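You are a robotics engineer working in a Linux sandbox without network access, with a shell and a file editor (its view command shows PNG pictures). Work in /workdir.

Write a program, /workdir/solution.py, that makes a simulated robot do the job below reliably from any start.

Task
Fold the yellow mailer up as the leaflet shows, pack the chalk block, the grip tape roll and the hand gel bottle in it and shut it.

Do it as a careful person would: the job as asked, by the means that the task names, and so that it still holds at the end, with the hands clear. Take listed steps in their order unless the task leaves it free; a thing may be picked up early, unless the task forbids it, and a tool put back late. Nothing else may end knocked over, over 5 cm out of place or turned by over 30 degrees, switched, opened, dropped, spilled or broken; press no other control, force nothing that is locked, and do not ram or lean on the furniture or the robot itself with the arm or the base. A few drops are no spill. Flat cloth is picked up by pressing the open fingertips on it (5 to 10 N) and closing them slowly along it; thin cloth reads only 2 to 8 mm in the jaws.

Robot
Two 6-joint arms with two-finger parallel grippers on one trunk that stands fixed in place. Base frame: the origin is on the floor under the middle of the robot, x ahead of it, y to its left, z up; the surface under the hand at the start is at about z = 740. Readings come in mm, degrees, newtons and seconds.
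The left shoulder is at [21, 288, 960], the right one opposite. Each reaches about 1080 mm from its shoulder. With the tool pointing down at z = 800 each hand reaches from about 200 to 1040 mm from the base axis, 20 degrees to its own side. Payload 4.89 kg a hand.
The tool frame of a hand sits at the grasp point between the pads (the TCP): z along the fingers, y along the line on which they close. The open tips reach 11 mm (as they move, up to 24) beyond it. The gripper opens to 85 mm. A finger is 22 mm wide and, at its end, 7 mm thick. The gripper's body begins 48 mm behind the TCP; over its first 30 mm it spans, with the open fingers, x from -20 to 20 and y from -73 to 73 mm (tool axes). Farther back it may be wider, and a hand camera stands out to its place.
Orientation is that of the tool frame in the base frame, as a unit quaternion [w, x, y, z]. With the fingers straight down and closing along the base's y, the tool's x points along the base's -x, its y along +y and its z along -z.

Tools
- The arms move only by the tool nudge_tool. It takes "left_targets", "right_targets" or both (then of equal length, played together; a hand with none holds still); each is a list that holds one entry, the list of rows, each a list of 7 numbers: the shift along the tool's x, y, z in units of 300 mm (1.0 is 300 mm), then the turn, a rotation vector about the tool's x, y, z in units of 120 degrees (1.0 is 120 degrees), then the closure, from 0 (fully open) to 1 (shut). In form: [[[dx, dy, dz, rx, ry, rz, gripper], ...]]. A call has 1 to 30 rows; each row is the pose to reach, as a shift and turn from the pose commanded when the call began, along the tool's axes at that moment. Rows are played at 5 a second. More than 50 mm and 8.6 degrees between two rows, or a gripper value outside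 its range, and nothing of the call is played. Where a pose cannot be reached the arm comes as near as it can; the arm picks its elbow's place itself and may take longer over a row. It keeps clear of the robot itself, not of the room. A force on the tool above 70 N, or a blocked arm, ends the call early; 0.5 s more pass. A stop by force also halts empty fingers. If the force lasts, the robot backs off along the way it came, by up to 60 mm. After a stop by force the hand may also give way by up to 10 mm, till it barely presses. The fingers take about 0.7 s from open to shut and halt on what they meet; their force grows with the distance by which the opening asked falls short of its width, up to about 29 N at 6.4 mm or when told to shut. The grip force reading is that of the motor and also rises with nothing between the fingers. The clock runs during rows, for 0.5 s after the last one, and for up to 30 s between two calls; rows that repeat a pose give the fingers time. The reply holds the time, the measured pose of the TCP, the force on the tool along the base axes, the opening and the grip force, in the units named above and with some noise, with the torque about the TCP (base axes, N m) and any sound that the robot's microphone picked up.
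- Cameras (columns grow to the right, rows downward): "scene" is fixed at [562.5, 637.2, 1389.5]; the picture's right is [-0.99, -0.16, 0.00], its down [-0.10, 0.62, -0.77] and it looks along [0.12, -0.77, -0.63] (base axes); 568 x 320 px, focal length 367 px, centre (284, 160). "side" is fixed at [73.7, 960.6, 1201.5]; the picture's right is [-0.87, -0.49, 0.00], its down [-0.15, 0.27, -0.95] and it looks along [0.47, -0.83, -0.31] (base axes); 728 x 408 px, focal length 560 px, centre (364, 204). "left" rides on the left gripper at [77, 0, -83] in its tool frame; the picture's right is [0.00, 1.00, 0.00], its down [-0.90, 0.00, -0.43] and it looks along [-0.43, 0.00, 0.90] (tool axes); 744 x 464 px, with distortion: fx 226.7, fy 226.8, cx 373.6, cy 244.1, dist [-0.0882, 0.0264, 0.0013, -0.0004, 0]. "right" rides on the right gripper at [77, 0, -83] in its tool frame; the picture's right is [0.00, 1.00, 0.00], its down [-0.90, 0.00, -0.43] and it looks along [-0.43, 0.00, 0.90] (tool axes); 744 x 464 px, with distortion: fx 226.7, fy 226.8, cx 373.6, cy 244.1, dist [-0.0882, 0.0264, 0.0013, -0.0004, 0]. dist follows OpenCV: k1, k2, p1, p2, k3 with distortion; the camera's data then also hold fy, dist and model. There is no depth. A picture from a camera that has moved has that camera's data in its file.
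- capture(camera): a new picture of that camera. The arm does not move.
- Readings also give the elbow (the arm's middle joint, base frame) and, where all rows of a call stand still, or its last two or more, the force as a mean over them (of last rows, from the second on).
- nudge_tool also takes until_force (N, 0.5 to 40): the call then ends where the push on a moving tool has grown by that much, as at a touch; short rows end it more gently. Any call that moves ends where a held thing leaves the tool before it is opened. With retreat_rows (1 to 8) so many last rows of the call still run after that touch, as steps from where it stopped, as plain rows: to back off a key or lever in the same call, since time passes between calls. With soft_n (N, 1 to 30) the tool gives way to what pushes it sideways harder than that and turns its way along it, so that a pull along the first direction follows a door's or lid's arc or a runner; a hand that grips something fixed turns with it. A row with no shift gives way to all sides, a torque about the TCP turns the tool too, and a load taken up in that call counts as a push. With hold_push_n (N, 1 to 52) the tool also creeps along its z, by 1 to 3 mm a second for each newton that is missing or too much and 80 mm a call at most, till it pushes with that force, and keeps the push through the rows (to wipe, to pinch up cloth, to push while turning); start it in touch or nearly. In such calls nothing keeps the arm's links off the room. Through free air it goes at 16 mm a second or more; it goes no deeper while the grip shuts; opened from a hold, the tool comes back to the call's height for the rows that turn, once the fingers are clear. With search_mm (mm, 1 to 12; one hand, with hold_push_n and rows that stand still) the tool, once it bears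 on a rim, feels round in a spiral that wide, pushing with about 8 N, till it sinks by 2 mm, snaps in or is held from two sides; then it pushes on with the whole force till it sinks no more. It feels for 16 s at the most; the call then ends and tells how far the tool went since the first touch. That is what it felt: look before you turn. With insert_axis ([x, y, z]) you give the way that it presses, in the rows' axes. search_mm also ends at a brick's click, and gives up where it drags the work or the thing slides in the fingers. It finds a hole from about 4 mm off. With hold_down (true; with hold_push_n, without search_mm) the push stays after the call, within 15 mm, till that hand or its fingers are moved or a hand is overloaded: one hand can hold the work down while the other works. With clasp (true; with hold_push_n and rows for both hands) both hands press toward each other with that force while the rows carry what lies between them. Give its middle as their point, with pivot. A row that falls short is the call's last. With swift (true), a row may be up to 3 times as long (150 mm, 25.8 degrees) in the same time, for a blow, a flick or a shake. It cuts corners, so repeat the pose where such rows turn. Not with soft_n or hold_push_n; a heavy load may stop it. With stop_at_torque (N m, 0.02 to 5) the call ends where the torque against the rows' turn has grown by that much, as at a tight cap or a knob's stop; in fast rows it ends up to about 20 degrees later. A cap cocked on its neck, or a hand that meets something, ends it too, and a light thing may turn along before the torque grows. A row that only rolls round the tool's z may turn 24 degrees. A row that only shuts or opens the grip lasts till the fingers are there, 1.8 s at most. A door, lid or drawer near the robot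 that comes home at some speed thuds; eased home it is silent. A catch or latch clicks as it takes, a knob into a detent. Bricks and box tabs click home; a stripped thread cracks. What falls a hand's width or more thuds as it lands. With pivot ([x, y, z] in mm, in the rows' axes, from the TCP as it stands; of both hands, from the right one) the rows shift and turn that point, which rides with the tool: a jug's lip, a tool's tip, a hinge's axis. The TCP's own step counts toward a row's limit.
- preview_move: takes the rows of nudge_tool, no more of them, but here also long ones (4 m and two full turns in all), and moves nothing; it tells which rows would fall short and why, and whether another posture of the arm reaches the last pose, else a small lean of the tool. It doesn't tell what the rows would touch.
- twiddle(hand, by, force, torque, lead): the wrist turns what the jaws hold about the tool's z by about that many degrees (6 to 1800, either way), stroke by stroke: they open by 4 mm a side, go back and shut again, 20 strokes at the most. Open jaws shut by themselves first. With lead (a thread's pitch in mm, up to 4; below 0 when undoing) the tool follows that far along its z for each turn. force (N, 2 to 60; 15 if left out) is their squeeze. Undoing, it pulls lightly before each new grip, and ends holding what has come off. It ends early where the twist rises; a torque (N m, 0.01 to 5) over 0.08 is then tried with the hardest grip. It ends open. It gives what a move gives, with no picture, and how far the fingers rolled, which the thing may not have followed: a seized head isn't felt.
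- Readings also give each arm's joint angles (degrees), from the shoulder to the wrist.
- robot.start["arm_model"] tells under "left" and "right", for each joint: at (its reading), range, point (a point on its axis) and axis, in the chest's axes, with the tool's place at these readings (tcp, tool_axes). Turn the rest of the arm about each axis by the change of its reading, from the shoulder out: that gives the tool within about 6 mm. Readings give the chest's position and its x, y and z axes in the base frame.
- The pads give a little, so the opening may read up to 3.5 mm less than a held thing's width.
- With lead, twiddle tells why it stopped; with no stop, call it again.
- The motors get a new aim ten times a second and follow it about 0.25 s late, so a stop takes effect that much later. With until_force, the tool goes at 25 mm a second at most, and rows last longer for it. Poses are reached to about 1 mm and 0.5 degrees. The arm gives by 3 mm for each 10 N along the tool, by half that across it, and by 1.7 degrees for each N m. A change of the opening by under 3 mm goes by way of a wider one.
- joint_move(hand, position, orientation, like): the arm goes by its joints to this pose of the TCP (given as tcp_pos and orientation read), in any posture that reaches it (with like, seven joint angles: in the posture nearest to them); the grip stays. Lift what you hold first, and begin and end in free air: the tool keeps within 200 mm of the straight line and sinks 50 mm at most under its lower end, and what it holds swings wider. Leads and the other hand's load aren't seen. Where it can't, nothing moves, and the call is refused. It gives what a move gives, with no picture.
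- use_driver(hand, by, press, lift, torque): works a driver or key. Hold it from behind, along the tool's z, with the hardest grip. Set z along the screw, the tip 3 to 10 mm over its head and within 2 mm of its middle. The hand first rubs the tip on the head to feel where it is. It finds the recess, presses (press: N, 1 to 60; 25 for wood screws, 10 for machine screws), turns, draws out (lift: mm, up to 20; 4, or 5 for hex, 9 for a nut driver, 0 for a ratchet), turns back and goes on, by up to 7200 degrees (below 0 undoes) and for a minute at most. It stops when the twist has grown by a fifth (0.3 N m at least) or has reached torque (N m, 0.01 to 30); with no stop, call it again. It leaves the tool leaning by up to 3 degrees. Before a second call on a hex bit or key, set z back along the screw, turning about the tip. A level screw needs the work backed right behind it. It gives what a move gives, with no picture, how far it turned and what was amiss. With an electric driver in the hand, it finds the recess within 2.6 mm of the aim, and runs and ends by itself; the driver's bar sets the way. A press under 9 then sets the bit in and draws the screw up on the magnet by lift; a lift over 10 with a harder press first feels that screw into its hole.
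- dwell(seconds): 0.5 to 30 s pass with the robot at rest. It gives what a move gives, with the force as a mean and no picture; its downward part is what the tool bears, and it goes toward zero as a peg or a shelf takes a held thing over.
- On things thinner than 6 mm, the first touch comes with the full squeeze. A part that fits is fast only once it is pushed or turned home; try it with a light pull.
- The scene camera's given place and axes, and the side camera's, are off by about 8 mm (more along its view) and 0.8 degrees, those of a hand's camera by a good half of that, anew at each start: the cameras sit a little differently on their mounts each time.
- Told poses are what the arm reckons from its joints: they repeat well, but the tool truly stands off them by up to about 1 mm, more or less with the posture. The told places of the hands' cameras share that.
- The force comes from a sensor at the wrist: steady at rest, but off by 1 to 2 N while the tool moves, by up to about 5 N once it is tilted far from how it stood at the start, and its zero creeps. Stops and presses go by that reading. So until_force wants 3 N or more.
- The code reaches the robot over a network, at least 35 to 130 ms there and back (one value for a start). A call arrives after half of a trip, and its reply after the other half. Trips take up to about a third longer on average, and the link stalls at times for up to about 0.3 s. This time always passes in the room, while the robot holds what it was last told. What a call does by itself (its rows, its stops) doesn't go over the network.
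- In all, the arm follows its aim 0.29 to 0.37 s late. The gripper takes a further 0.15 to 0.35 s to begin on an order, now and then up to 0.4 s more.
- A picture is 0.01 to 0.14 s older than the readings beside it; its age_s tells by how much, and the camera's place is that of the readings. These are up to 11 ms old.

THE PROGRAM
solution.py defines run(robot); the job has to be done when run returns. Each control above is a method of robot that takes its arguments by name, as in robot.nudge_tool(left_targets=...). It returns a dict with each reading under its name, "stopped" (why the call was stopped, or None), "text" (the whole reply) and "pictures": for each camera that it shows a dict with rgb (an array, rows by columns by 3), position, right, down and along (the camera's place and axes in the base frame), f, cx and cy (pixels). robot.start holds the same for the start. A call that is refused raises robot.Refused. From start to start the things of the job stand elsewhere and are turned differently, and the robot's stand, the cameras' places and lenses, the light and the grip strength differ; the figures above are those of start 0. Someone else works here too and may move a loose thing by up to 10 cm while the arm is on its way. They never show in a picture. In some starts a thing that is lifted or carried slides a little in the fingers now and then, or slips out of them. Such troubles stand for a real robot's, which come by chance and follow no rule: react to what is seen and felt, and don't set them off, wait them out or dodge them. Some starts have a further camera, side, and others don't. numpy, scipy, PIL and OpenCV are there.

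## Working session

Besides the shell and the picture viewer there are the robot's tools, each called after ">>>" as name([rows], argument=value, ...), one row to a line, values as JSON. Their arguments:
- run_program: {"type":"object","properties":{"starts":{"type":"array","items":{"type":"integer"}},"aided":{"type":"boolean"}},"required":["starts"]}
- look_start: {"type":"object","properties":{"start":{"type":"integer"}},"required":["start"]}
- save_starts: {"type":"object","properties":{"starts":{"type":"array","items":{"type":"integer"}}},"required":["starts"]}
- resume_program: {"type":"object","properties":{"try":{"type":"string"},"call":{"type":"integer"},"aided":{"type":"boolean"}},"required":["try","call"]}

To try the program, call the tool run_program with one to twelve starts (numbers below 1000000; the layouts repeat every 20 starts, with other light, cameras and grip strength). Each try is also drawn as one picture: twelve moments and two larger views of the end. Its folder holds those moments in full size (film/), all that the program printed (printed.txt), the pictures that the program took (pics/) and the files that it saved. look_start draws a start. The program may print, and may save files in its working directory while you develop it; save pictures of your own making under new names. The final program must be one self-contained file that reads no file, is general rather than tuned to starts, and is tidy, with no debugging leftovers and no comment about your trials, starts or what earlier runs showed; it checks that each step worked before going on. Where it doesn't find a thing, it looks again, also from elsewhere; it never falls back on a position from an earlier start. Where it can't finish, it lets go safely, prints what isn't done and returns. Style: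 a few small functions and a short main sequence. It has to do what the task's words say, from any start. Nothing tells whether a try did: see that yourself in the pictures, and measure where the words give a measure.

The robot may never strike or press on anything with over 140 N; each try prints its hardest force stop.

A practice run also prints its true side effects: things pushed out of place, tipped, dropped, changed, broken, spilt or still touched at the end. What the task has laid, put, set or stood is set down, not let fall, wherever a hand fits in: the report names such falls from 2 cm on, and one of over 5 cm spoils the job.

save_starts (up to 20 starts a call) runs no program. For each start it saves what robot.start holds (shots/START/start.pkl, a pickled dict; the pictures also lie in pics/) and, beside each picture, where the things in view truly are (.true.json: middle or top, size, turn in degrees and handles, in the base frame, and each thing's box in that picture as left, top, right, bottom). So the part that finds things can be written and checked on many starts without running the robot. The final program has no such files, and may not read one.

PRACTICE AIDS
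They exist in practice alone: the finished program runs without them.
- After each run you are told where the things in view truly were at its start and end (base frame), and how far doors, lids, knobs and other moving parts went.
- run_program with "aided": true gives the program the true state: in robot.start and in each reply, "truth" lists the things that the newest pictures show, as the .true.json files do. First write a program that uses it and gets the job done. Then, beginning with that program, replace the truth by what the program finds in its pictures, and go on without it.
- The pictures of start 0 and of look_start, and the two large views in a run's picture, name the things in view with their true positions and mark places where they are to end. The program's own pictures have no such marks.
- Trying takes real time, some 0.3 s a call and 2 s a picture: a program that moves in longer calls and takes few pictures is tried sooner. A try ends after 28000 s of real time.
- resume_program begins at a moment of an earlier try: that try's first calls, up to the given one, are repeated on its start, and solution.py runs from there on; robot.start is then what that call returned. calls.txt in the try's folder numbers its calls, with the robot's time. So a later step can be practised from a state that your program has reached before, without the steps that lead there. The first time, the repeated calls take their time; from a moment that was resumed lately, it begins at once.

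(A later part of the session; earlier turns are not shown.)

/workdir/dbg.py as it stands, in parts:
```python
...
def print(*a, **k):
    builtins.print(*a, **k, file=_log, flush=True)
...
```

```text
truly, parts that move: yellow mailer lid turns from 90 (shut) to 0 (open) degrees: -0 at the start, -0 to -0 on the way, -0 at the end; yellow mailer back wall turns from 90 (shut) to 0 (open) degrees: -0 at the start, -0 to -0 on the way, -0 at the end; yellow mailer right lid wing turns from 90 (shut) to 0 (open) degrees: 0 at the start, 0 to 0 on the way, 0 at the end; yellow mailer tuck flap turns from 90 (shut) to 0 (open) degrees: -0 at the start, -0 to -0 on the way, -0 at the end; yellow mailer right back ear turns from 90 (shut) to 0 (open) degrees: 0 at the start, 0 to 0 on the way, 0 at the end; yellow mailer left lid wing turns from 90 (shut) to 0 (open) degrees: 0 at the start, 0 to 0 on the way, 0 at the end; yellow mailer left back ear turns from 90 (shut) to 0 (open) degrees: 0 at the start, 0 to 0 on the way, 0 at the end; yellow mailer right outer wall turns from 90 (shut) to 0 (open) degrees: -0 at the start, -0 to -0 on the way, -0 at the end

start 24: the program ran to its end; ended at 98 s after 59 calls; force stops 0; side effects: none; picture: runs/039_start24/film.png
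truly, at the start (base frame, mm): yellow mailer middle [629.0, 134.0, 741.0], turned -81.0 degrees; chalk block middle [645.0, -215.0, 755.0], turned -115.0 degrees; yellow mailer inside top [633.0, 135.0, 743.0], turned -81.0 degrees; grip tape roll middle [811.0, -24.0, 752.0], turned -62.0 degrees; hand gel bottle middle [804.0, -195.0, 751.0], turned 62.0 degrees; vinyl hand weight middle [556.0, -390.0, 761.0], turned 0.0 degrees; yellow mailer right inner wall middle [658.0, -51.0, 741.0], turned to 0.0 degrees (shut 90.0, open 0.0); vinyl hand weight middle [644.0, -390.0, 764.0], turned 0.0 degrees; yellow mailer right front ear middle [564.0, 2.0, 741.0], turned to -0.0 degrees (shut 90.0, open 0.0); yellow mailer right wall top middle [653.0, -21.0, 741.0], turned to 0.0 degrees (shut 90.0, open 0.0); yellow mailer left wall top middle [606.0, 289.0, 741.0], turned to 0.0 degrees (shut 90.0, open 0.0); yellow mailer left inner wall middle [601.0, 319.0, 741.0], turned to 0.0 degrees (shut 90.0, open 0.0); yellow mailer left outer wall middle [610.0, 259.0, 741.0], turned to -0.0 degrees (shut 90.0, open 0.0); yellow mailer right outer wall middle [649.0, 10.0, 741.0], turned to -0.0 degrees (shut 90.0, open 0.0); yellow mailer left back ear middle [695.0, 267.0, 741.0], turned to 0.0 degrees (shut 90.0, open 0.0); vinyl hand weight middle [732.0, -390.0, 761.0], turned 0.0 degrees
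truly, at the end (base frame, mm): yellow mailer middle [629.0, 134.0, 741.0], turned -81.0 degrees; chalk block middle [645.0, -215.0, 755.0], turned -116.0 degrees; yellow mailer inside top [633.0, 135.0, 743.0], turned -81.0 degrees; grip tape roll middle [811.0, -22.0, 752.0], turned -62.0 degrees; hand gel bottle middle [804.0, -196.0, 751.0], turned 62.0 degrees; yellow mailer right lid wing middle [817.0, 55.0, 741.0], turned to 0.0 degrees (shut 90.0, open 0.0); yellow mailer right back ear middle [732.0, 28.0, 741.0], turned to 0.0 degrees (shut 90.0, open 0.0); yellow mailer right inner wall middle [658.0, -51.0, 741.0], turned to 0.0 degrees (shut 90.0, open 0.0); yellow mailer right wall top middle [653.0, -21.0, 741.0], turned to 0.0 degrees (shut 90.0, open 0.0); yellow mailer right outer wall middle [649.0, 10.0, 741.0], turned to -0.0 degrees (shut 90.0, open 0.0); yellow mailer lid middle [799.0, 160.0, 741.0], turned to -0.0 degrees (shut 90.0, open 0.0); mailer leaflet middle [1042.0, -1.0, 873.0], turned -101.0 degrees; yellow mailer back wall middle [715.0, 147.0, 741.0], turned to -0.0 degrees (shut 90.0, open 0.0); yellow mailer tuck flap middle [879.0, 173.0, 741.0], turned to -0.0 degrees (shut 90.0, open 0.0); yellow mailer left inner wall middle [601.0, 319.0, 741.0], turned to 0.0 degrees (shut 90.0, open 0.0); yellow mailer left wall top middle [606.0, 289.0, 741.0], turned to 0.0 degrees (shut 90.0, open 0.0)
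truly, parts that move: yellow mailer right inner wall turns from 90 (shut) to 0 (open) degrees: 0 at the start, 0 to 0 on the way, 0 at the end; yellow mailer right front ear turns from 90 (shut) to 0 (open) degrees: -0 at the start, -0 to -0 on the way, -0 at the end; yellow mailer right wall top turns from 90 (shut) to 0 (open) degrees: 0 at the start, 0 to 0 on the way, 0 at the end; yellow mailer left wall top turns from 90 (shut) to 0 (open) degrees: 0 at the start, 0 to 0 on the way, 0 at the end; yellow mailer left inner wall turns from 90 (shut) to 0 (open) degrees: 0 at the start, 0 to 0 on the way, 0 at the end; yellow mailer left outer wall turns from 90 (shut) to 0 (open) degrees: -0 at the start, -0 to -0 on the way, -0 at the end; yellow mailer right outer wall turns from 90 (shut) to 0 (open) degrees: -0 at the start, -0 to -0 on the way, -0 at the end; yellow mailer left back ear turns from 90 (shut) to 0 (open) degrees: 0 at the start, 0 to 0 on the way, 0 at the end

start 26: the program ran to its end; ended at 104 s after 64 calls; force stops 0; side effects: kit tape was dropped, not set down; grip tape roll was let fall 7 cm into its place; picture: runs/039_start26/film.png
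truly, at the start (base frame, mm): yellow mailer middle [828.0, 114.0, 741.0], turned 48.0 degrees; chalk block middle [656.0, -95.0, 755.0], turned 155.0 degrees; yellow mailer inside top [825.0, 117.0, 743.0], turned 48.0 degrees; grip tape roll middle [812.0, -188.0, 752.0], turned 163.0 degrees; hand gel bottle middle [639.0, -203.0, 751.0], turned 40.0 degrees; yellow mailer tuck flap middle [642.0, 284.0, 741.0], turned to -0.0 degrees (shut 90.0, open 0.0); yellow mailer lid middle [702.0, 230.0, 741.0], turned to -0.0 degrees (shut 90.0, open 0.0); yellow mailer right lid wing middle [773.0, 310.0, 741.0], turned to 0.0 degrees (shut 90.0, open 0.0); vinyl hand weight middle [606.0, -340.0, 761.0], turned 0.0 degrees; yellow mailer back wall middle [764.0, 172.0, 741.0], turned to -0.0 degrees (shut 90.0, open 0.0); yellow mailer right back ear middle [847.0, 261.0, 741.0], turned to 0.0 degrees (shut 90.0, open 0.0); yellow mailer left lid wing middle [628.0, 151.0, 741.0], turned to 0.0 degrees (shut 90.0, open 0.0); vinyl hand weight middle [694.0, -340.0, 764.0], turned 0.0 degrees; yellow mailer left back ear middle [684.0, 82.0, 741.0], turned to 0.0 degrees (shut 90.0, open 0.0); scrap tray middle [766.0, 515.0, 752.0], turned -90.0 degrees; thumb nut middle [650.0, -454.0, 749.0], turned -90.0 degrees
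truly, at the end (base frame, mm): yellow mailer middle [828.0, 114.0, 741.0], turned 48.0 degrees; chalk block middle [656.0, -96.0, 755.0], turned 154.0 degrees; yellow mailer inside top [825.0, 117.0, 743.0], turned 48.0 degrees; grip tape roll middle [810.0, -180.0, 752.0], turned 159.0 degrees; hand gel bottle middle [639.0, -203.0, 751.0], turned 40.0 degrees; vinyl hand weight middle [782.0, -340.0, 761.0], turned 0.0 degrees; vinyl hand weight middle [870.0, -340.0, 764.0], turned 0.0 degrees; yellow mailer left front ear middle [810.0, -33.0, 741.0], turned to -0.0 degrees (shut 90.0, open 0.0); vinyl hand weight middle [694.0, -340.0, 764.0], turned 0.0 degrees; yellow mailer left inner wall middle [702.0, -24.0, 741.0], turned to 0.0 degrees (shut 90.0, open 0.0); yellow mailer left wall top middle [723.0, -2.0, 741.0], turned to 0.0 degrees (shut 90.0, open 0.0); yellow mailer left outer wall middle [744.0, 21.0, 741.0], turned to -0.0 degrees (shut 90.0, open 0.0); vinyl hand weight middle [606.0, -340.0, 761.0], turned 0.0 degrees; yellow mailer tuck flap middle [642.0, 284.0, 741.0], turned to -0.0 degrees (shut 90.0, open 0.0); yellow mailer front wall middle [892.0, 56.0, 741.0], turned to 0.0 degrees (shut 90.0, open 0.0); thumb nut middle [738.0, -454.0, 749.0], turned -90.0 degrees
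truly, parts that move: yellow mailer tuck flap turns from 90 (shut) to 0 (open) degrees: -0 at the start, -0 to -0 on the way, -0 at the end; yellow mailer lid turns from 90 (shut) to 0 (open) degrees: -0 at the start, -0 to -0 on the way, -0 at the end; yellow mailer right lid wing turns from 90 (shut) to 0 (open) degrees: 0 at the start, 0 to 0 on the way, 0 at the end; yellow mailer back wall turns from 90 (shut) to 0 (open) degrees: -0 at the start, -0 to -0 on the way, -0 at the end; yellow mailer right back ear turns from 90 (shut) to 0 (open) degrees: 0 at the start, 0 to 0 on the way, 0 at the end; yellow mailer left lid wing turns from 90 (shut) to 0 (open) degrees: 0 at the start, 0 to 0 on the way, 0 at the end; yellow mailer left back ear turns from 90 (shut) to 0 (open) degrees: 0 at the start, 0 to 0 on the way, 0 at the end; yellow mailer left outer wall turns from 90 (shut) to 0 (open) degrees: -0 at the start, -0 to -0 on the way, -0 at the end

start 27: the program ran to its end; ended at 98 s after 64 calls; force stops 0; side effects: none; picture: runs/039_start27/film.png
truly, at the start (base frame, mm): yellow mailer middle [773.0, 244.0, 741.0], turned -67.0 degrees; chalk block middle [679.0, -102.0, 755.0], turned -19.0 degrees; yellow mailer inside top [776.0, 245.0, 743.0], turned -67.0 degrees; grip tape roll middle [877.0, -147.0, 752.0], turned -88.0 degrees; hand gel bottle middle [858.0, -49.0, 751.0], turned 30.0 degrees; yellow mailer left front ear middle [646.0, 321.0, 741.0], turned to -0.0 degrees (shut 90.0, open 0.0); yellow mailer front wall middle [694.0, 209.0, 741.0], turned to 0.0 degrees (shut 90.0, open 0.0); yellow mailer left outer wall middle [723.0, 359.0, 741.0], turned to -0.0 degrees (shut 90.0, open 0.0);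 yellow mailer left wall top middle [710.0, 388.0, 741.0], turned to 0.0 degrees (shut 90.0, open 0.0); yellow mailer left inner wall middle [698.0, 415.0, 741.0], turned to 0.0 degrees (shut 90.0, open 0.0); vinyl hand weight middle [606.0, -290.0, 761.0], turned 0.0 degrees; yellow mailer right front ear middle [743.0, 99.0, 741.0], turned to -0.0 degrees (shut 90.0, open 0.0); yellow mailer left back ear middle [803.0, 389.0, 741.0], turned to 0.0 degrees (shut 90.0, open 0.0); vinyl hand weight middle [694.0, -290.0, 764.0], turned 0.0 degrees; yellow mailer back wall middle [852.0, 278.0, 741.0], turned to -0.0 degrees (shut 90.0, open 0.0); yellow mailer right outer wall middle [823.0, 128.0, 741.0], turned to -0.0 degrees (shut 90.0, open 0.0)
truly, at the end (base frame, mm): yellow mailer middle [773.0, 244.0, 741.0], turned -67.0 degrees; chalk block middle [679.0, -101.0, 755.0], turned -18.0 degrees; yellow mailer inside top [776.0, 245.0, 743.0], turned -67.0 degrees; grip tape roll middle [877.0, -146.0, 752.0], turned -87.0 degrees; hand gel bottle middle [761.0, 17.0, 751.0], turned 13.0 degrees; vinyl hand weight middle [870.0, -290.0, 764.0], turned 0.0 degrees; vinyl hand weight middle [782.0, -290.0, 761.0], turned 0.0 degrees; yellow mailer right inner wall middle [847.0, 72.0, 741.0], turned to 0.0 degrees (shut 90.0, open 0.0); vinyl hand weight middle [694.0, -290.0, 764.0], turned 0.0 degrees; yellow mailer left front ear middle [646.0, 321.0, 741.0], turned to -0.0 degrees (shut 90.0, open 0.0); yellow mailer right wall top middle [835.0, 100.0, 741.0], turned to 0.0 degrees (shut 90.0, open 0.0); yellow mailer right front ear middle [743.0, 99.0, 741.0], turned to -0.0 degrees (shut 90.0, open 0.0); yellow mailer right outer wall middle [823.0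, 128.0, 741.0], turned to -0.0 degrees (shut 90.0, open 0.0); yellow mailer left wall top middle [710.0, 388.0, 741.0], turned to 0.0 degrees (shut 90.0, open 0.0); yellow mailer left inner wall middle [698.0, 415.0, 741.0], turned to 0.0 degrees (shut 90.0, open 0.0); yellow mailer left outer wall middle [723.0, 359.0, 741.0], turned to -0.0 degrees (shut 90.0, open 0.0)
truly, parts that move: yellow mailer left front ear turns from 90 (shut) to 0 (open) degrees: -0 at the start, -0 to -0 on the way, -0 at the end; yellow mailer front wall turns from 90 (shut) to 0 (open) degrees: 0 at the start, 0 to 0 on the way, 0 at the end; yellow mailer left outer wall turns from 90 (shut) to 0 (open) degrees: -0 at the start, -0 to -0 on the way, -0 at the end; yellow mailer left wall top turns from 90 (shut) to 0 (open) degrees: 0 at the start, 0 to 0 on the way, 0 at the end; yellow mailer left inner wall turns from 90 (shut) to 0 (open) degrees: 0 at the start, 0 to 0 on the way, 0 at the end; yellow mailer right front ear turns from 90 (shut) to 0 (open) degrees: -0 at the start, -0 to -0 on the way, -0 at the end; yellow mailer left back ear turns from 90 (shut) to 0 (open) degrees: 0 at the start, 0 to 0 on the way, 0 at the end; yellow mailer back wall turns from 90 (shut) to 0 (open) degrees: -0 at the start, -0 to -0 on the way, -0 at the end

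start 29: the program ran to its end; ended at 97 s after 61 calls; force stops 0; side effects: none; picture: runs/039_start29/film.png
truly, at the start (base frame, mm): yellow mailer middle [668.0, 82.0, 741.0], turned -118.0 degrees; chalk block middle [600.0, -215.0, 755.0], turned 135.0 degrees; yellow mailer inside top [671.0, 80.0, 743.0], turned -118.0 degrees; grip tape roll middle [724.0, -269.0, 752.0], turned 72.0 degrees; hand gel bottle middle [898.0, -202.0, 751.0], turned 165.0 degrees; yellow mailer left front ear middle [651.0, 229.0, 741.0], turned to -0.0 degrees (shut 90.0, open 0.0); yellow mailer front wall middle [592.0, 123.0, 741.0], turned to 0.0 degrees (shut 90.0, open 0.0); vinyl hand weight middle [606.0, -440.0, 761.0], turned 0.0 degrees; vinyl hand weight middle [694.0, -440.0, 764.0], turned 0.0 degrees; yellow mailer left outer wall middle [728.0, 193.0, 741.0], turned to -0.0 degrees (shut 90.0, open 0.0); yellow mailer left wall top middle [743.0, 220.0, 741.0], turned to 0.0 degrees (shut 90.0, open 0.0); yellow mailer left inner wall middle [757.0, 247.0, 741.0], turned to 0.0 degrees (shut 90.0, open 0.0); yellow mailer right front ear middle [535.0, 16.0, 741.0], turned to -0.0 degrees (shut 90.0, open 0.0); vinyl hand weight middle [782.0, -440.0, 761.0], turned 0.0 degrees; yellow mailer right inner wall middle [579.0, -83.0, 741.0], turned to 0.0 degrees (shut 90.0, open 0.0); yellow mailer right outer wall middle [608.0, -29.0, 741.0], turned to -0.0 degrees (shut 90.0, open 0.0)
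truly, at the end (base frame, mm): yellow mailer middle [668.0, 82.0, 741.0], turned -118.0 degrees; chalk block middle [600.0, -215.0, 755.0], turned 135.0 degrees; yellow mailer inside top [671.0, 80.0, 743.0], turned -118.0 degrees; grip tape roll middle [724.0, -269.0, 752.0], turned 71.0 degrees; hand gel bottle middle [943.0, -174.0, 751.0], turned 160.0 degrees; vinyl hand weight middle [694.0, -440.0, 764.0], turned 0.0 degrees; vinyl hand weight middle [782.0, -440.0, 761.0], turned 0.0 degrees; yellow mailer right lid wing middle [769.0, -94.0, 741.0], turned to 0.0 degrees (shut 90.0, open 0.0); vinyl hand weight middle [606.0, -440.0, 761.0], turned 0.0 degrees; yellow mailer right back ear middle [685.0, -65.0, 741.0], turned to 0.0 degrees (shut 90.0, open 0.0); vinyl hand weight middle [870.0, -440.0, 764.0], turned 0.0 degrees; yellow mailer right inner wall middle [579.0, -83.0, 741.0], turned to 0.0 degrees (shut 90.0, open 0.0); yellow mailer right wall top middle [593.0, -56.0, 741.0], turned to 0.0 degrees (shut 90.0, open 0.0); yellow mailer left front ear middle [651.0, 229.0, 741.0], turned to -0.0 degrees (shut 90.0, open 0.0); yellow mailer right outer wall middle [608.0, -29.0, 741.0], turned to -0.0 degrees (shut 90.0, open 0.0); thumb nut middle [738.0, -554.0, 749.0], turned -90.0 degrees
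truly, parts that move: yellow mailer left front ear turns from 90 (shut) to 0 (open) degrees: -0 at the start, -0 to -0 on the way, -0 at the end; yellow mailer front wall turns from 90 (shut) to 0 (open) degrees: 0 at the start, 0 to 0 on the way, 0 at the end; yellow mailer left outer wall turns from 90 (shut) to 0 (open) degrees: -0 at the start, -0 to -0 on the way, -0 at the end; yellow mailer left wall top turns from 90 (shut) to 0 (open) degrees: 0 at the start, 0 to 0 on the way, 0 at the end; yellow mailer left inner wall turns from 90 (shut) to 0 (open) degrees: 0 at the start, 0 to 0 on the way, 0 at the end; yellow mailer right front ear turns from 90 (shut) to 0 (open) degrees: -0 at the start, -0 to -0 on the way, -0 at the end; yellow mailer right inner wall turns from 90 (shut) to 0 (open) degrees: 0 at the start, 0 to 0 on the way, 0 at the end; yellow mailer right outer wall turns from 90 (shut) to 0 (open) degrees: -0 at the start, -0 to -0 on the way, -0 at the end

start 31: the program ran to its end; ended at 101 s after 63 calls; force stops 0; side effects: none; picture: runs/039_start31/film.png
truly, at the start (base frame, mm): yellow mailer middle [618.0, 84.0, 741.0], turned -75.0 degrees; chalk block middle [555.0, -212.0, 755.0], turned -133.0 degrees; yellow mailer inside top [622.0, 85.0, 743.0], turned -75.0 degrees; grip tape roll middle [730.0, -186.0, 752.0], turned -83.0 degrees; hand gel bottle middle [870.0, -125.0, 751.0], turned -121.0 degrees; yellow mailer left back ear middle [668.0, 223.0, 741.0], turned to 0.0 degrees (shut 90.0, open 0.0); yellow mailer left lid wing middle [756.0, 233.0, 741.0], turned to 0.0 degrees (shut 90.0, open 0.0); scrap tray middle [666.0, 415.0, 752.0], turned -90.0 degrees; yellow mailer left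 inner wall middle [568.0, 264.0, 741.0], turned to 0.0 degrees (shut 90.0, open 0.0); yellow mailer left wall top middle [576.0, 235.0, 741.0], turned to 0.0 degrees (shut 90.0, open 0.0); yellow mailer left outer wall middle [584.0, 205.0, 741.0], turned to -0.0 degrees (shut 90.0, open 0.0); vinyl hand weight middle [594.0, -440.0, 764.0], turned 0.0 degrees; vinyl hand weight middle [682.0, -440.0, 761.0], turned 0.0 degrees; yellow mailer back wall middle [701.0, 107.0, 741.0], turned to -0.0 degrees (shut 90.0, open 0.0); yellow mailer lid middle [783.0, 129.0, 741.0], turned to -0.0 degrees (shut 90.0, open 0.0); vinyl hand weight middle [770.0, -440.0, 764.0], turned 0.0 degrees
truly, at the end (base frame, mm): yellow mailer middle [618.0, 84.0, 741.0], turned -75.0 degrees; chalk block middle [557.0, -213.0, 755.0], turned -133.0 degrees; yellow mailer inside top [622.0, 85.0, 743.0], turned -75.0 degrees; grip tape roll middle [731.0, -187.0, 752.0], turned -84.0 degrees; hand gel bottle middle [871.0, -125.0, 751.0], turned -120.0 degrees; yellow mailer right inner wall middle [667.0, -97.0, 741.0], turned to 0.0 degrees (shut 90.0, open 0.0); yellow mailer right wall top middle [659.0, -67.0, 741.0], turned to 0.0 degrees (shut 90.0, open 0.0); yellow mailer right outer wall middle [651.0, -38.0, 741.0], turned to -0.0 degrees (shut 90.0, open 0.0); yellow mailer right back ear middle [732.0, -10.0, 741.0], turned to 0.0 degrees (shut 90.0, open 0.0); yellow mailer right front ear middle [567.0, -55.0, 741.0], turned to -0.0 degrees (shut 90.0, open 0.0); yellow mailer right lid wing middle [813.0, 26.0, 741.0], turned to 0.0 degrees (shut 90.0, open 0.0); yellow mailer left inner wall middle [568.0, 264.0, 741.0], turned to 0.0 degrees (shut 90.0, open 0.0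); vinyl hand weight middle [770.0, -440.0, 764.0], turned 0.0 degrees; vinyl hand weight middle [682.0, -440.0, 761.0], turned 0.0 degrees; yellow mailer left wall top middle [576.0, 235.0, 741.0], turned to 0.0 degrees (shut 90.0, open 0.0); scrap tray middle [666.0, 415.0, 752.0], turned -90.0 degrees
truly, parts that move: yellow mailer left back ear turns from 90 (shut) to 0 (open) degrees: 0 at the start, 0 to 0 on the way, 0 at the end; yellow mailer left lid wing turns from 90 (shut) to 0 (open) degrees: 0 at the start, 0 to 0 on the way, 0 at the end; yellow mailer left inner wall turns from 90 (shut) to 0 (open) degrees: 0 at the start, 0 to 0 on the way, 0 at the end; yellow mailer left wall top turns from 90 (shut) to 0 (open) degrees: 0 at the start, 0 to 0 on the way, 0 at the end; yellow mailer left outer wall turns from 90 (shut) to 0 (open) degrees: -0 at the start, -0 to -0 on the way, -0 at the end; yellow mailer back wall turns from 90 (shut) to 0 (open) degrees: -0 at the start, -0 to -0 on the way, -0 at the end; yellow mailer lid turns from 90 (shut) to 0 (open) degrees: -0 at the start, -0 to -0 on the way, -0 at the end; yellow mailer right outer wall turns from 90 (shut) to 0 (open) degrees: -0 at the start, -0 to -0 on the way, -0 at the end

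start 33: the program ran to its end; ended at 98 s after 61 calls; force stops 0; side effects: none; picture: runs/039_start33/film.png
truly, at the start (base frame, mm): yellow mailer middle [727.0, 62.0, 741.0], turned -74.0 degrees; chalk block middle [694.0, -302.0, 755.0], turned -5.0 degrees; yellow mailer inside top [731.0, 63.0, 743.0], turned -74.0 degrees; grip tape roll middle [923.0, -282.0, 752.0], turned -81.0 degrees; hand gel bottle middle [824.0, -198.0, 751.0], turned 158.0 degrees; yellow mailer left front ear middle [612.0, 155.0, 741.0], turned to -0.0 degrees (shut 90.0, open 0.0); yellow mailer left outer wall middle [693.0, 183.0, 741.0], turned to -0.0 degrees (shut 90.0, open 0.0); yellow mailer left wall top middle [684.0, 213.0, 741.0], turned to 0.0 degrees (shut 90.0, open 0.0); yellow mailer left inner wall middle [676.0, 242.0, 741.0], turned to 0.0 degrees (shut 90.0, open 0.0); yellow mailer front wall middle [645.0, 38.0, 741.0], turned to 0.0 degrees (shut 90.0, open 0.0); yellow mailer left back ear middle [776.0, 201.0, 741.0], turned to 0.0 degrees (shut 90.0, open 0.0); vinyl hand weight middle [606.0, -440.0, 761.0], turned 0.0 degrees; yellow mailer back wall middle [811.0, 86.0, 741.0], turned to -0.0 degrees (shut 90.0, open 0.0); vinyl hand weight middle [694.0, -440.0, 764.0], turned 0.0 degrees; yellow mailer left lid wing middle [864.0, 212.0, 741.0], turned to 0.0 degrees (shut 90.0, open 0.0); yellow mailer right front ear middle [679.0, -78.0, 741.0], turned to -0.0 degrees (shut 90.0, open 0.0)
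truly, at the end (base frame, mm): yellow mailer middle [727.0, 62.0, 741.0], turned -74.0 degrees; chalk block middle [776.0, -313.0, 755.0], turned -1.0 degrees; yellow mailer inside top [731.0, 63.0, 743.0], turned -74.0 degrees; grip tape roll middle [923.0, -281.0, 752.0], turned -81.0 degrees; hand gel bottle middle [824.0, -198.0, 751.0], turned 158.0 degrees; vinyl hand weight middle [870.0, -440.0, 764.0], turned 0.0 degrees; vinyl hand weight middle [782.0, -440.0, 761.0], turned 0.0 degrees; yellow mailer right inner wall middle [779.0, -118.0, 741.0], turned to 0.0 degrees (shut 90.0, open 0.0); yellow mailer right wall top middle [771.0, -89.0, 741.0], turned to 0.0 degrees (shut 90.0, open 0.0); yellow mailer right back ear middle [843.0, -31.0, 741.0], turned to 0.0 degrees (shut 90.0, open 0.0); vinyl hand weight middle [694.0, -440.0, 764.0], turned 0.0 degrees; yellow mailer left inner wall middle [676.0, 242.0, 741.0], turned to 0.0 degrees (shut 90.0, open 0.0); yellow mailer right outer wall middle [762.0, -59.0, 741.0], turned to -0.0 degrees (shut 90.0, open 0.0); yellow mailer left wall top middle [684.0, 213.0, 741.0], turned to 0.0 degrees (shut 90.0, open 0.0); yellow mailer right lid wing middle [923.0, 6.0, 741.0], turned to 0.0 degrees (shut 90.0, open 0.0); yellow mailer left front ear middle [612.0, 155.0, 741.0], turned to -0.0 degrees (shut 90.0, open 0.0)
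truly, parts that move: yellow mailer left front ear turns from 90 (shut) to 0 (open) degrees: -0 at the start, -0 to -0 on the way, -0 at the end; yellow mailer left outer wall turns from 90 (shut) to 0 (open) degrees: -0 at the start, -0 to -0 on the way, -0 at the end; yellow mailer left wall top turns from 90 (shut) to 0 (open) degrees: 0 at the start, 0 to 0 on the way, 0 at the end; yellow mailer left inner wall turns from 90 (shut) to 0 (open) degrees: 0 at the start, 0 to 0 on the way, 0 at the end; yellow mailer front wall turns from 90 (shut) to 0 (open) degrees: 0 at the start, 0 to 0 on the way, 0 at the end; yellow mailer left back ear turns from 90 (shut) to 0 (open) degrees: 0 at the start, 0 to 0 on the way, 0 at the end; yellow mailer back wall turns from 90 (shut) to 0 (open) degrees: -0 at the start, -0 to -0 on the way, -0 at the end; yellow mailer left lid wing turns from 90 (shut) to 0 (open) degrees: 0 at the start, 0 to 0 on the way, 0 at the end

start 35: the program ran to its end; ended at 103 s after 59 calls; force stops 0; side effects: none; picture: runs/039_start35/film.png
truly, at the start (base frame, mm): yellow mailer middle [646.0, -13.0, 741.0], turned -73.0 degrees; chalk block middle [923.0, -355.0, 755.0], turned 84.0 degrees; yellow mailer inside top [650.0, -12.0, 743.0], turned -73.0 degrees; grip tape roll middle [811.0, -356.0, 752.0], turned 40.0 degrees; hand gel bottle middle [827.0, -229.0, 751.0], turned -38.0 degrees; yellow mailer left wall top middle [601.0, 137.0, 741.0], turned to 0.0 degrees (shut 90.0, open 0.0); yellow mailer left outer wall middle [610.0, 108.0, 741.0], turned to -0.0 degrees (shut 90.0, open 0.0); yellow mailer left inner wall middle [592.0, 166.0, 741.0], turned to 0.0 degrees (shut 90.0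, open 0.0); yellow mailer left front ear middle [530.0, 78.0, 741.0], turned to -0.0 degrees (shut 90.0, open 0.0); yellow mailer left back ear middle [693.0, 128.0, 741.0], turned to 0.0 degrees (shut 90.0, open 0.0); yellow mailer front wall middle [564.0, -38.0, 741.0], turned to 0.0 degrees (shut 90.0, open 0.0); vinyl hand weight middle [694.0, -490.0, 764.0], turned 0.0 degrees; vinyl hand weight middle [606.0, -490.0, 761.0], turned 0.0 degrees; yellow mailer back wall middle [729.0, 12.0, 741.0], turned to -0.0 degrees (shut 90.0, open 0.0); yellow mailer left lid wing middle [781.0, 140.0, 741.0], turned to 0.0 degrees (shut 90.0, open 0.0); vinyl hand weight middle [782.0, -490.0, 761.0], turned 0.0 degrees
truly, at the end (base frame, mm): yellow mailer middle [646.0, -13.0, 741.0], turned -73.0 degrees; chalk block middle [924.0, -355.0, 755.0], turned 84.0 degrees; yellow mailer inside top [650.0, -12.0, 743.0], turned -73.0 degrees; grip tape roll middle [810.0, -356.0, 752.0], turned 42.0 degrees; hand gel bottle middle [828.0, -229.0, 751.0], turned -38.0 degrees; vinyl hand weight middle [782.0, -490.0, 761.0], turned 0.0 degrees; vinyl hand weight middle [870.0, -490.0, 764.0], turned 0.0 degrees; vinyl hand weight middle [694.0, -490.0, 764.0], turned 0.0 degrees; yellow mailer right inner wall middle [701.0, -192.0, 741.0], turned to 0.0 degrees (shut 90.0, open 0.0); yellow mailer right wall top middle [692.0, -163.0, 741.0], turned to 0.0 degrees (shut 90.0, open 0.0); vinyl hand weight middle [606.0, -490.0, 761.0], turned 0.0 degrees; thumb nut middle [738.0, -604.0, 749.0], turned -90.0 degrees; yellow mailer right back ear middle [763.0, -104.0, 741.0], turned to 0.0 degrees (shut 90.0, open 0.0); yellow mailer right outer wall middle [683.0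, -133.0, 741.0], turned to -0.0 degrees (shut 90.0, open 0.0); yellow mailer left inner wall middle [592.0, 166.0, 741.0], turned to 0.0 degrees (shut 90.0, open 0.0); yellow mailer right front ear middle [600.0, -153.0, 741.0], turned to -0.0 degrees (shut 90.0, open 0.0)
truly, parts that move: yellow mailer left wall top turns from 90 (shut) to 0 (open) degrees: 0 at the start, 0 to 0 on the way, 0 at the end; yellow mailer left outer wall turns from 90 (shut) to 0 (open) degrees: -0 at the start, -0 to -0 on the way, -0 at the end; yellow mailer left inner wall turns from 90 (shut) to 0 (open) degrees: 0 at the start, 0 to 0 on the way, 0 at the end; yellow mailer left front ear turns from 90 (shut) to 0 (open) degrees: -0 at the start, -0 to -0 on the way, -0 at the end; yellow mailer left back ear turns from 90 (shut) to 0 (open) degrees: 0 at the start, 0 to 0 on the way, 0 at the end; yellow mailer front wall turns from 90 (shut) to 0 (open) degrees: 0 at the start, 0 to 0 on the way, 0 at the end; yellow mailer back wall turns from 90 (shut) to 0 (open) degrees: -0 at the start, -0 to -0 on the way, -0 at the end; yellow mailer left lid wing turns from 90 (shut) to 0 (open) degrees: 0 at the start, 0 to 0 on the way, 0 at the end

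start 36: the program ran to its end; ended at 104 s after 65 calls; force stops 0; side effects: none; picture: runs/039_start36/film.png
truly, at the start (base frame, mm): yellow mailer middle [622.0, 41.0, 741.0], turned -72.0 degrees; chalk block middle [578.0, -194.0, 755.0], turned -34.0 degrees; yellow mailer inside top [625.0, 42.0, 743.0], turned -72.0 degrees; grip tape roll middle [786.0, -278.0, 752.0], turned -42.0 degrees; hand gel bottle middle [683.0, -253.0, 751.0], turned 128.0 degrees; vinyl hand weight middle [594.0, -440.0, 764.0], turned 0.0 degrees; vinyl hand weight middle [506.0, -440.0, 761.0], turned 0.0 degrees; vinyl hand weight middle [682.0, -440.0, 761.0], turned 0.0 degrees; yellow mailer left front ear middle [504.0, 131.0, 741.0], turned to -0.0 degrees (shut 90.0, open 0.0); yellow mailer left outer wall middle [583.0, 161.0, 741.0], turned to -0.0 degrees (shut 90.0, open 0.0); yellow mailer left wall top middle [574.0, 191.0, 741.0], turned to 0.0 degrees (shut 90.0, open 0.0); yellow mailer left inner wall middle [565.0, 220.0, 741.0], turned to 0.0 degrees (shut 90.0, open 0.0); yellow mailer front wall middle [539.0, 15.0, 741.0], turned to 0.0 degrees (shut 90.0, open 0.0); vinyl hand weight middle [770.0, -440.0, 764.0], turned 0.0 degrees; thumb nut middle [550.0, -554.0, 749.0], turned -90.0 degrees; thumb nut middle [638.0, -554.0, 749.0], turned -90.0 degrees
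truly, at the end (base frame, mm): yellow mailer middle [622.0, 41.0, 741.0], turned -72.0 degrees; chalk block middle [580.0, -192.0, 755.0], turned -34.0 degrees; yellow mailer inside top [625.0, 42.0, 743.0], turned -72.0 degrees; grip tape roll middle [786.0, -277.0, 752.0], turned -42.0 degrees; hand gel bottle middle [671.0, -319.0, 751.0], turned 128.0 degrees; vinyl hand weight middle [770.0, -440.0, 764.0], turned 0.0 degrees; yellow mailer right inner wall middle [678.0, -137.0, 741.0], turned to 0.0 degrees (shut 90.0, open 0.0); vinyl hand weight middle [682.0, -440.0, 761.0], turned 0.0 degrees; yellow mailer right wall top middle [669.0, -108.0, 741.0], turned to 0.0 degrees (shut 90.0, open 0.0); yellow mailer right back ear middle [739.0, -48.0, 741.0], turned to 0.0 degrees (shut 90.0, open 0.0); yellow mailer right outer wall middle [660.0, -79.0, 741.0], turned to -0.0 degrees (shut 90.0, open 0.0); vinyl hand weight middle [594.0, -440.0, 764.0], turned 0.0 degrees; yellow mailer left inner wall middle [565.0, 220.0, 741.0], turned to 0.0 degrees (shut 90.0, open 0.0); scrap tray middle [666.0, 415.0, 752.0], turned -90.0 degrees; yellow mailer left wall top middle [574.0, 191.0, 741.0], turned to 0.0 degrees (shut 90.0, open 0.0); yellow mailer right lid wing middle [819.0, -9.0, 741.0], turned to 0.0 degrees (shut 90.0, open 0.0)
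truly, parts that move: yellow mailer left front ear turns from 90 (shut) to 0 (open) degrees: -0 at the start, -0 to -0 on the way, -0 at the end; yellow mailer left outer wall turns from 90 (shut) to 0 (open) degrees: -0 at the start, -0 to -0 on the way, -0 at the end; yellow mailer left wall top turns from 90 (shut) to 0 (open) degrees: 0 at the start, 0 to 0 on the way, 0 at the end; yellow mailer left inner wall turns from 90 (shut) to 0 (open) degrees: 0 at the start, 0 to 0 on the way, 0 at the end; yellow mailer front wall turns from 90 (shut) to 0 (open) degrees: 0 at the start, 0 to 0 on the way, 0 at the end; yellow mailer left back ear turns from 90 (shut) to 0 (open) degrees: 0 at the start, 0 to 0 on the way, 0 at the end; yellow mailer right outer wall turns from 90 (shut) to 0 (open) degrees: -0 at the start, -0 to -0 on the way, -0 at the end; yellow mailer right wall top turns from 90 (shut) to 0 (open) degrees: 0 at the start, 0 to 0 on the way, 0 at the end

start 39: the program ran to its end; ended at 93 s after 59 calls; force stops 0; side effects: none; picture: runs/039_start39/film.png
truly, at the start (base frame, mm): yellow mailer middle [686.0, 163.0, 741.0], turned -105.0 degrees; chalk block middle [589.0, -209.0, 755.0], turned 42.0 degrees; yellow mailer inside top [690.0, 162.0, 743.0], turned -105.0 degrees; grip tape roll middle [752.0, -198.0, 752.0], turned 11.0 degrees; hand gel bottle middle [831.0, -114.0, 751.0], turned -8.0 degrees; vinyl hand weight middle [644.0, -340.0, 764.0], turned 0.0 degrees; vinyl hand weight middle [732.0, -340.0, 761.0], turned 0.0 degrees; vinyl hand weight middle [556.0, -340.0, 761.0], turned 0.0 degrees; vinyl hand weight middle [820.0, -340.0, 764.0], turned 0.0 degrees; thumb nut middle [688.0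, -454.0, 749.0], turned -90.0 degrees; thumb nut middle [600.0, -454.0, 749.0], turned -90.0 degrees; yellow mailer left front ear middle [636.0, 302.0, 741.0], turned to -0.0 degrees (shut 90.0, open 0.0); yellow mailer front wall middle [603.0, 186.0, 741.0], turned to 0.0 degrees (shut 90.0, open 0.0); yellow mailer left outer wall middle [720.0, 284.0, 741.0], turned to -0.0 degrees (shut 90.0, open 0.0); yellow mailer left wall top middle [728.0, 314.0, 741.0], turned to 0.0 degrees (shut 90.0, open 0.0); yellow mailer left inner wall middle [736.0, 343.0, 741.0], turned to 0.0 degrees (shut 90.0, open 0.0)
truly, at the end (base frame, mm): yellow mailer middle [686.0, 163.0, 741.0], turned -105.0 degrees; chalk block middle [587.0, -207.0, 755.0], turned 42.0 degrees; yellow mailer inside top [690.0, 162.0, 743.0], turned -105.0 degrees; grip tape roll middle [752.0, -197.0, 752.0], turned 8.0 degrees; hand gel bottle middle [831.0, -112.0, 751.0], turned -8.0 degrees; vinyl hand weight middle [732.0, -340.0, 761.0], turned 0.0 degrees; vinyl hand weight middle [820.0, -340.0, 764.0], turned 0.0 degrees; vinyl hand weight middle [644.0, -340.0, 764.0], turned 0.0 degrees; yellow mailer right inner wall middle [636.0, -17.0, 741.0], turned to 0.0 degrees (shut 90.0, open 0.0); yellow mailer right back ear middle [736.0, 24.0, 741.0], turned to 0.0 degrees (shut 90.0, open 0.0); yellow mailer right lid wing middle [824.0, 14.0, 741.0], turned to 0.0 degrees (shut 90.0, open 0.0); vinyl hand weight middle [556.0, -340.0, 761.0], turned 0.0 degrees; yellow mailer right wall top middle [644.0, 12.0, 741.0], turned to 0.0 degrees (shut 90.0, open 0.0); yellow mailer left front ear middle [636.0, 302.0, 741.0], turned to -0.0 degrees (shut 90.0, open 0.0); yellow mailer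 right outer wall middle [653.0, 42.0, 741.0], turned to -0.0 degrees (shut 90.0, open 0.0); thumb nut middle [688.0, -454.0, 749.0], turned -90.0 degrees
truly, parts that move: yellow mailer left front ear turns from 90 (shut) to 0 (open) degrees: -0 at the start, -0 to -0 on the way, -0 at the end; yellow mailer front wall turns from 90 (shut) to 0 (open) degrees: 0 at the start, 0 to 0 on the way, 0 at the end; yellow mailer left outer wall turns from 90 (shut) to 0 (open) degrees: -0 at the start, -0 to -0 on the way, -0 at the end; yellow mailer left wall top turns from 90 (shut) to 0 (open) degrees: 0 at the start, 0 to 0 on the way, 0 at the end; yellow mailer left inner wall turns from 90 (shut) to 0 (open) degrees: 0 at the start, 0 to 0 on the way, 0 at the end; yellow mailer right back ear turns from 90 (shut) to 0 (open) degrees: 0 at the start, 0 to 0 on the way, 0 at the end; yellow mailer left back ear turns from 90 (shut) to 0 (open) degrees: 0 at the start, 0 to 0 on the way, 0 at the end; yellow mailer right outer wall turns from 90 (shut) to 0 (open) degrees: -0 at the start, -0 to -0 on the way, -0 at the end
```

```bash
cd /workdir; for s in 26 27 22 29 33 36 31; do echo == $s; grep -v -E "calibrated|gripped" runs/039_start$s/log.txt | python3 -c "
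import sys,re
last=None
for l in sys.stdin:
    l=re.sub(r'array|\.0\b|\s+',' ',l); l=re.sub(r' +',' ',l)
    m=re.search(r'(\w+) (g[\d.]+) rel (.*)',l)
    if m:
        v=[float(x) for x in re.findall(r'-?\d+\.?\d*',m.group(3))[:4]]
        if 'picked' not in l and last and len(v)==len(last)==4 and max(abs(a-b) for a,b in zip(v,last))<2.5: continue
        last=v
    if l.startswith('item'):
        v=[float(x) for x in re.findall(r'-?\d+\.?\d*',l)]
        if abs(v[0]-v[3])+abs(v[1]-v[4])<6: continue
    print(l[:170])
"; done
```

```text
== 26
#24 t31 picked hand g40 rel ( ([0., 0., 4.]), 0) 
 #32: stopped in row 7 (right hand): the force on the tool changed by as much as was asked; the commanded pose now lies on the row's line, as far along as the tool got 
#39 t59 picked chalk g49.9 rel ( ([ 1., -0., 3.]), 0) 
#41 t63 carry1 chalk g49.9 rel ( ([-0., -0., -4.]), 0) 
 #47: stopped in row 7 (right hand): the force on the tool changed by as much as was asked; the commanded pose now lies on the row's line, as far along as the tool got 
#54 t85 picked grip g50.8 rel ( ([ 1., -0., -1.]), -34) 
 #55: stopped in row 4 (right hand): the held thing left the tool; the commanded pose is now the measured one 
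#56 t88 carry0 grip g44 rel ( ([ 1., 1., -73.]), -39) 
#57 t91 carry1 grip g44 rel ( ([ 127., -206., -73.]), -22) 
#58 t93 carry2 grip g44 rel ( ([ 127., -356., -73.]), -22) 
#60 t95 carry3 grip g44 rel ( ([ 128., -206., -73.]), -22) 
#61 t98 carry4 grip g44 rel ( ([ 0., 1., -73.]), -39) 
 #63: stopped in row 6 (right hand): the force on the tool changed by as much as was asked; the commanded pose now lies on the row's line, as far along as the tool got 
#63 t102 down grip g44 rel ( ([ 1., 1., -13.]), -39) stopped in row 6 (right hand): the force on the tool changed by as much as was asked; the commanded pose now lies on 
== 27
#24 t29 picked hand g40.1 rel ( ([-2., -1., 5.]), -1) 
 #30: stopped in row 8 (right hand): the held thing left the tool; the commanded pose is now the measured one 
#31 t40 carry4 hand g33.7 rel ( ([-51., 106., -73.]), -18) 
#33 t44 down hand g33.7 rel ( ([-51., 106., 7.]), -18) 
#40 t55 picked chalk g50 rel ( ([0., 0., 2.]), 0) 
#41 t57 carry0 chalk g50 rel ( ([ 1., -1., -2.]), 0) 
#45 t63 carry3 chalk g50 rel ( ([ 0., 0., -8.]), 0) 
 #48: stopped in row 7 (right hand): the force on the tool changed by as much as was asked; the commanded pose now lies on the row's line, as far along as the tool got 
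#55 t80 picked grip g49.3 rel ( ([-0., -0., -0.]), 75) 
 #63: stopped in row 7 (right hand): the force on the tool changed by as much as was asked; the commanded pose now lies on the row's line, as far along as the tool got 
== 22
#20 t26 picked hand g40 rel ( ([2., 0., 6.]), 0) 
#22 t32 carry1 hand g40 rel ( ([2., 0., 3.]), 0) 
 #28: stopped in row 7 (right hand): the force on the tool changed by as much as was asked; the commanded pose now lies on the row's line, as far along as the tool got 
#35 t55 picked chalk g50 rel ( ([ 1., -0., 2.]), 0) 
#38 t62 carry2 chalk g50 rel ( ([ 1., -0., -1.]), 0) 
 #43: stopped in row 7 (right hand): the force on the tool changed by as much as was asked; the commanded pose now lies on the row's line, as far along as the tool got 
#50 t84 picked grip g49.2 rel ( ([ 0., 0., -0.]), -75) 
#51 t86 carry0 grip g42.8 rel ( ([ 2., -1., -73.]), -76) 
 #52: stopped in row 1 (right hand): the held thing left the tool; the commanded pose is now the measured one 
#53 t88 carry1 grip g44 rel ( ([101., -63., -73.]), -45) 
#54 t90 carry2 grip g44 rel ( ([ 100., -213., -72.]), -45) 
#56 t92 carry3 grip g44 rel ( ([101., -63., -73.]), -45) 
#57 t94 carry4 grip g44 rel ( ([ 2., -1., -73.]), -76) 
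 #59: stopped in row 6 (right hand): the force on the tool changed by as much as was asked; the commanded pose now lies on the row's line, as far along as the tool got 
#59 t99 down grip g44 rel ( ([ 2., -1., -13.]), -76) stopped in row 6 (right hand): the force on the tool changed by as much as was asked; the commanded pose now lies on 
== 29
item hand gel bottle [ 895.9 -202.1 163. ] [ 941.5 -173.4 160.3] ([943 , -174 , 751 ], 161 ) 
#22 t26 picked hand g40.5 rel ( ([2., 0., 6.]), 0) 
#37 t54 picked chalk g50 rel ( ([-0., -0., 1.]), 1) 
 #45: stopped in row 7 (right hand): the force on the tool changed by as much as was asked; the commanded pose now lies on the row's line, as far along as the tool got 
#52 t80 picked grip g50.7 rel ( ([ 0., 0., -1.]), 59) 
 #60: stopped in row 7 (right hand): the force on the tool changed by as much as was asked; the commanded pose now lies on the row's line, as far along as the tool got 
== 33
#20 t24 picked hand g40 rel ( ([0., 0., 6.]), 0) 
item chalk block [ 695.9 -302.8 355.5] [ 775.7 -313. 358.9] ([776 , -314 , 755 ], -1 ) 
#37 t52 picked chalk g50.1 rel ( ([-1., 1., 1.]), 0) 
 #45: stopped in row 7 (right hand): the force on the tool changed by as much as was asked; the commanded pose now lies on the row's line, as far along as the tool got 
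#52 t79 picked grip g50.8 rel ( ([-0., 1., -0.]), 89) 
 #60: stopped in row 7 (right hand): the force on the tool changed by as much as was asked; the commanded pose now lies on the row's line, as far along as the tool got 
== 36
item hand gel bottle [ 682.8 -251.9 127.6] [ 670.1 -317. 128.1] ([670 , -319 , 751 ], 128 ) 
#26 t33 picked hand g40 rel ( ([ 2., -0., 4.]), 0) 
 #34: stopped in row 7 (right hand): the force on the tool changed by as much as was asked; the commanded pose now lies on the row's line, as far along as the tool got 
#41 t60 picked chalk g50 rel ( ([ 2., -0., 2.]), 0) 
#46 t68 carry3 chalk g50 rel ( ([ 1., 0., -2.]), 0) 
 #49: stopped in row 7 (right hand): the force on the tool changed by as much as was asked; the commanded pose now lies on the row's line, as far along as the tool got 
#56 t85 picked grip g50.4 rel ( ([-0., 0., 1.]), -53) 
 #64: stopped in row 7 (right hand): the force on the tool changed by as much as was asked; the commanded pose now lies on the row's line, as far along as the tool got 
== 31
#24 t29 picked hand g40.4 rel ( ([0., 0., 6.]), -1) 
 #32: stopped in row 7 (right hand): the force on the tool changed by as much as was asked; the commanded pose now lies on the row's line, as far along as the tool got 
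#39 t58 picked chalk g49.9 rel ( ([ 2., -0., 6.]), 0) 
#54 t84 picked grip g49.6 rel ( ([-0., -0., 0.]), 76) 
 #62: stopped in row 7 (right hand): the force on the tool changed by as much as was asked; the commanded pose now lies on the row's line, as far along as the tool got 
```

```bash
cd /workdir && ls runs/039_start26/pics | tail -12; ./sheet 'runs/039_start26/pics/0[345][0-9]_right.png' 3 500 150 60 600 420
```

```text
043_right.json
043_right.png
048_right.json
048_right.png
053_right.json
053_right.png
062_right.json
062_right.png
067_right.json
067_right.png
073_right.json
073_right.png
```

View /workdir/tmp/sheet.png

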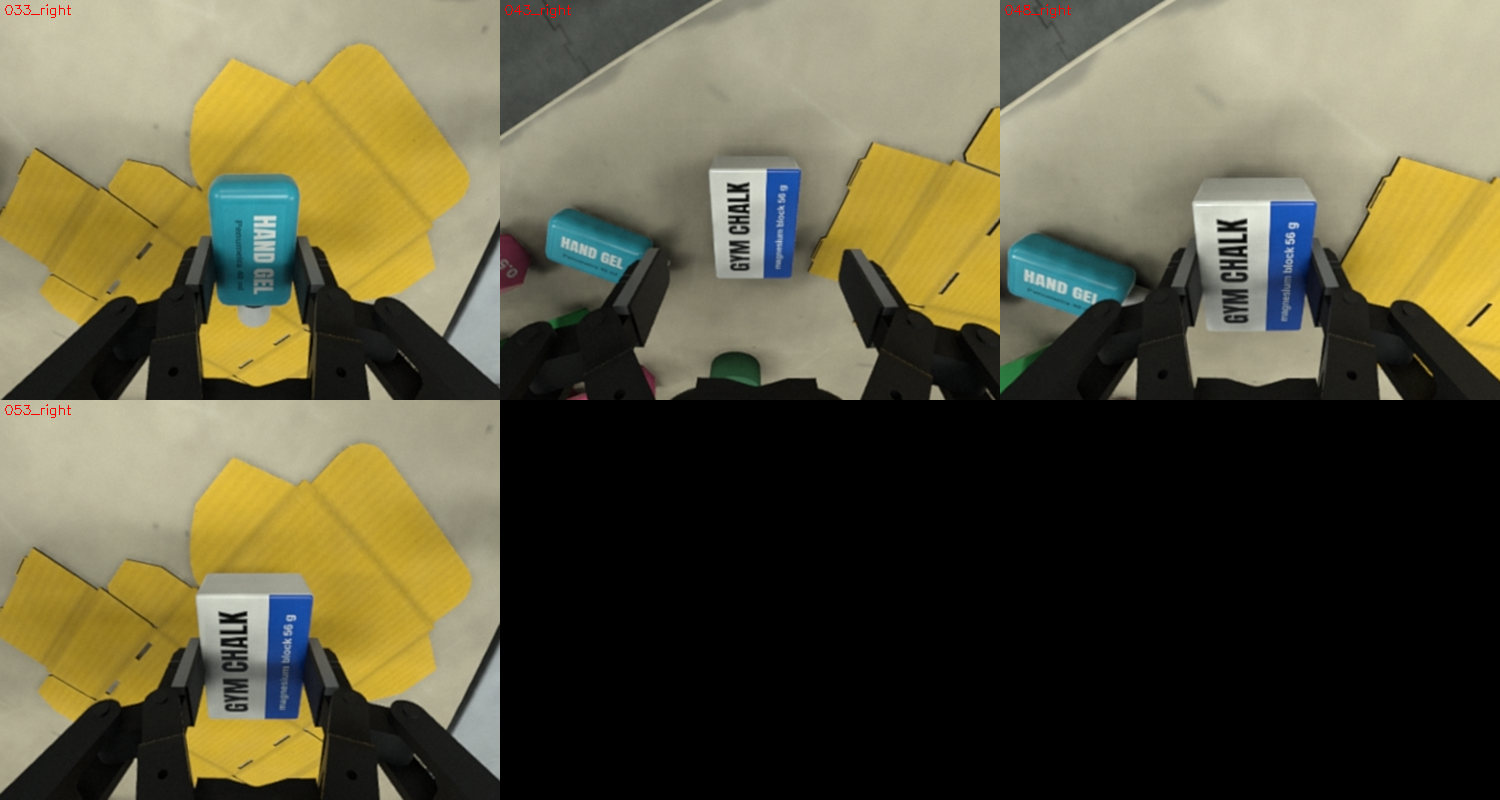

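```bash
cd /workdir && ./sheet 'runs/039_start26/pics/06[0-9]_right.png' 2 450 260 120 490 350
```

```text
(no output)
```

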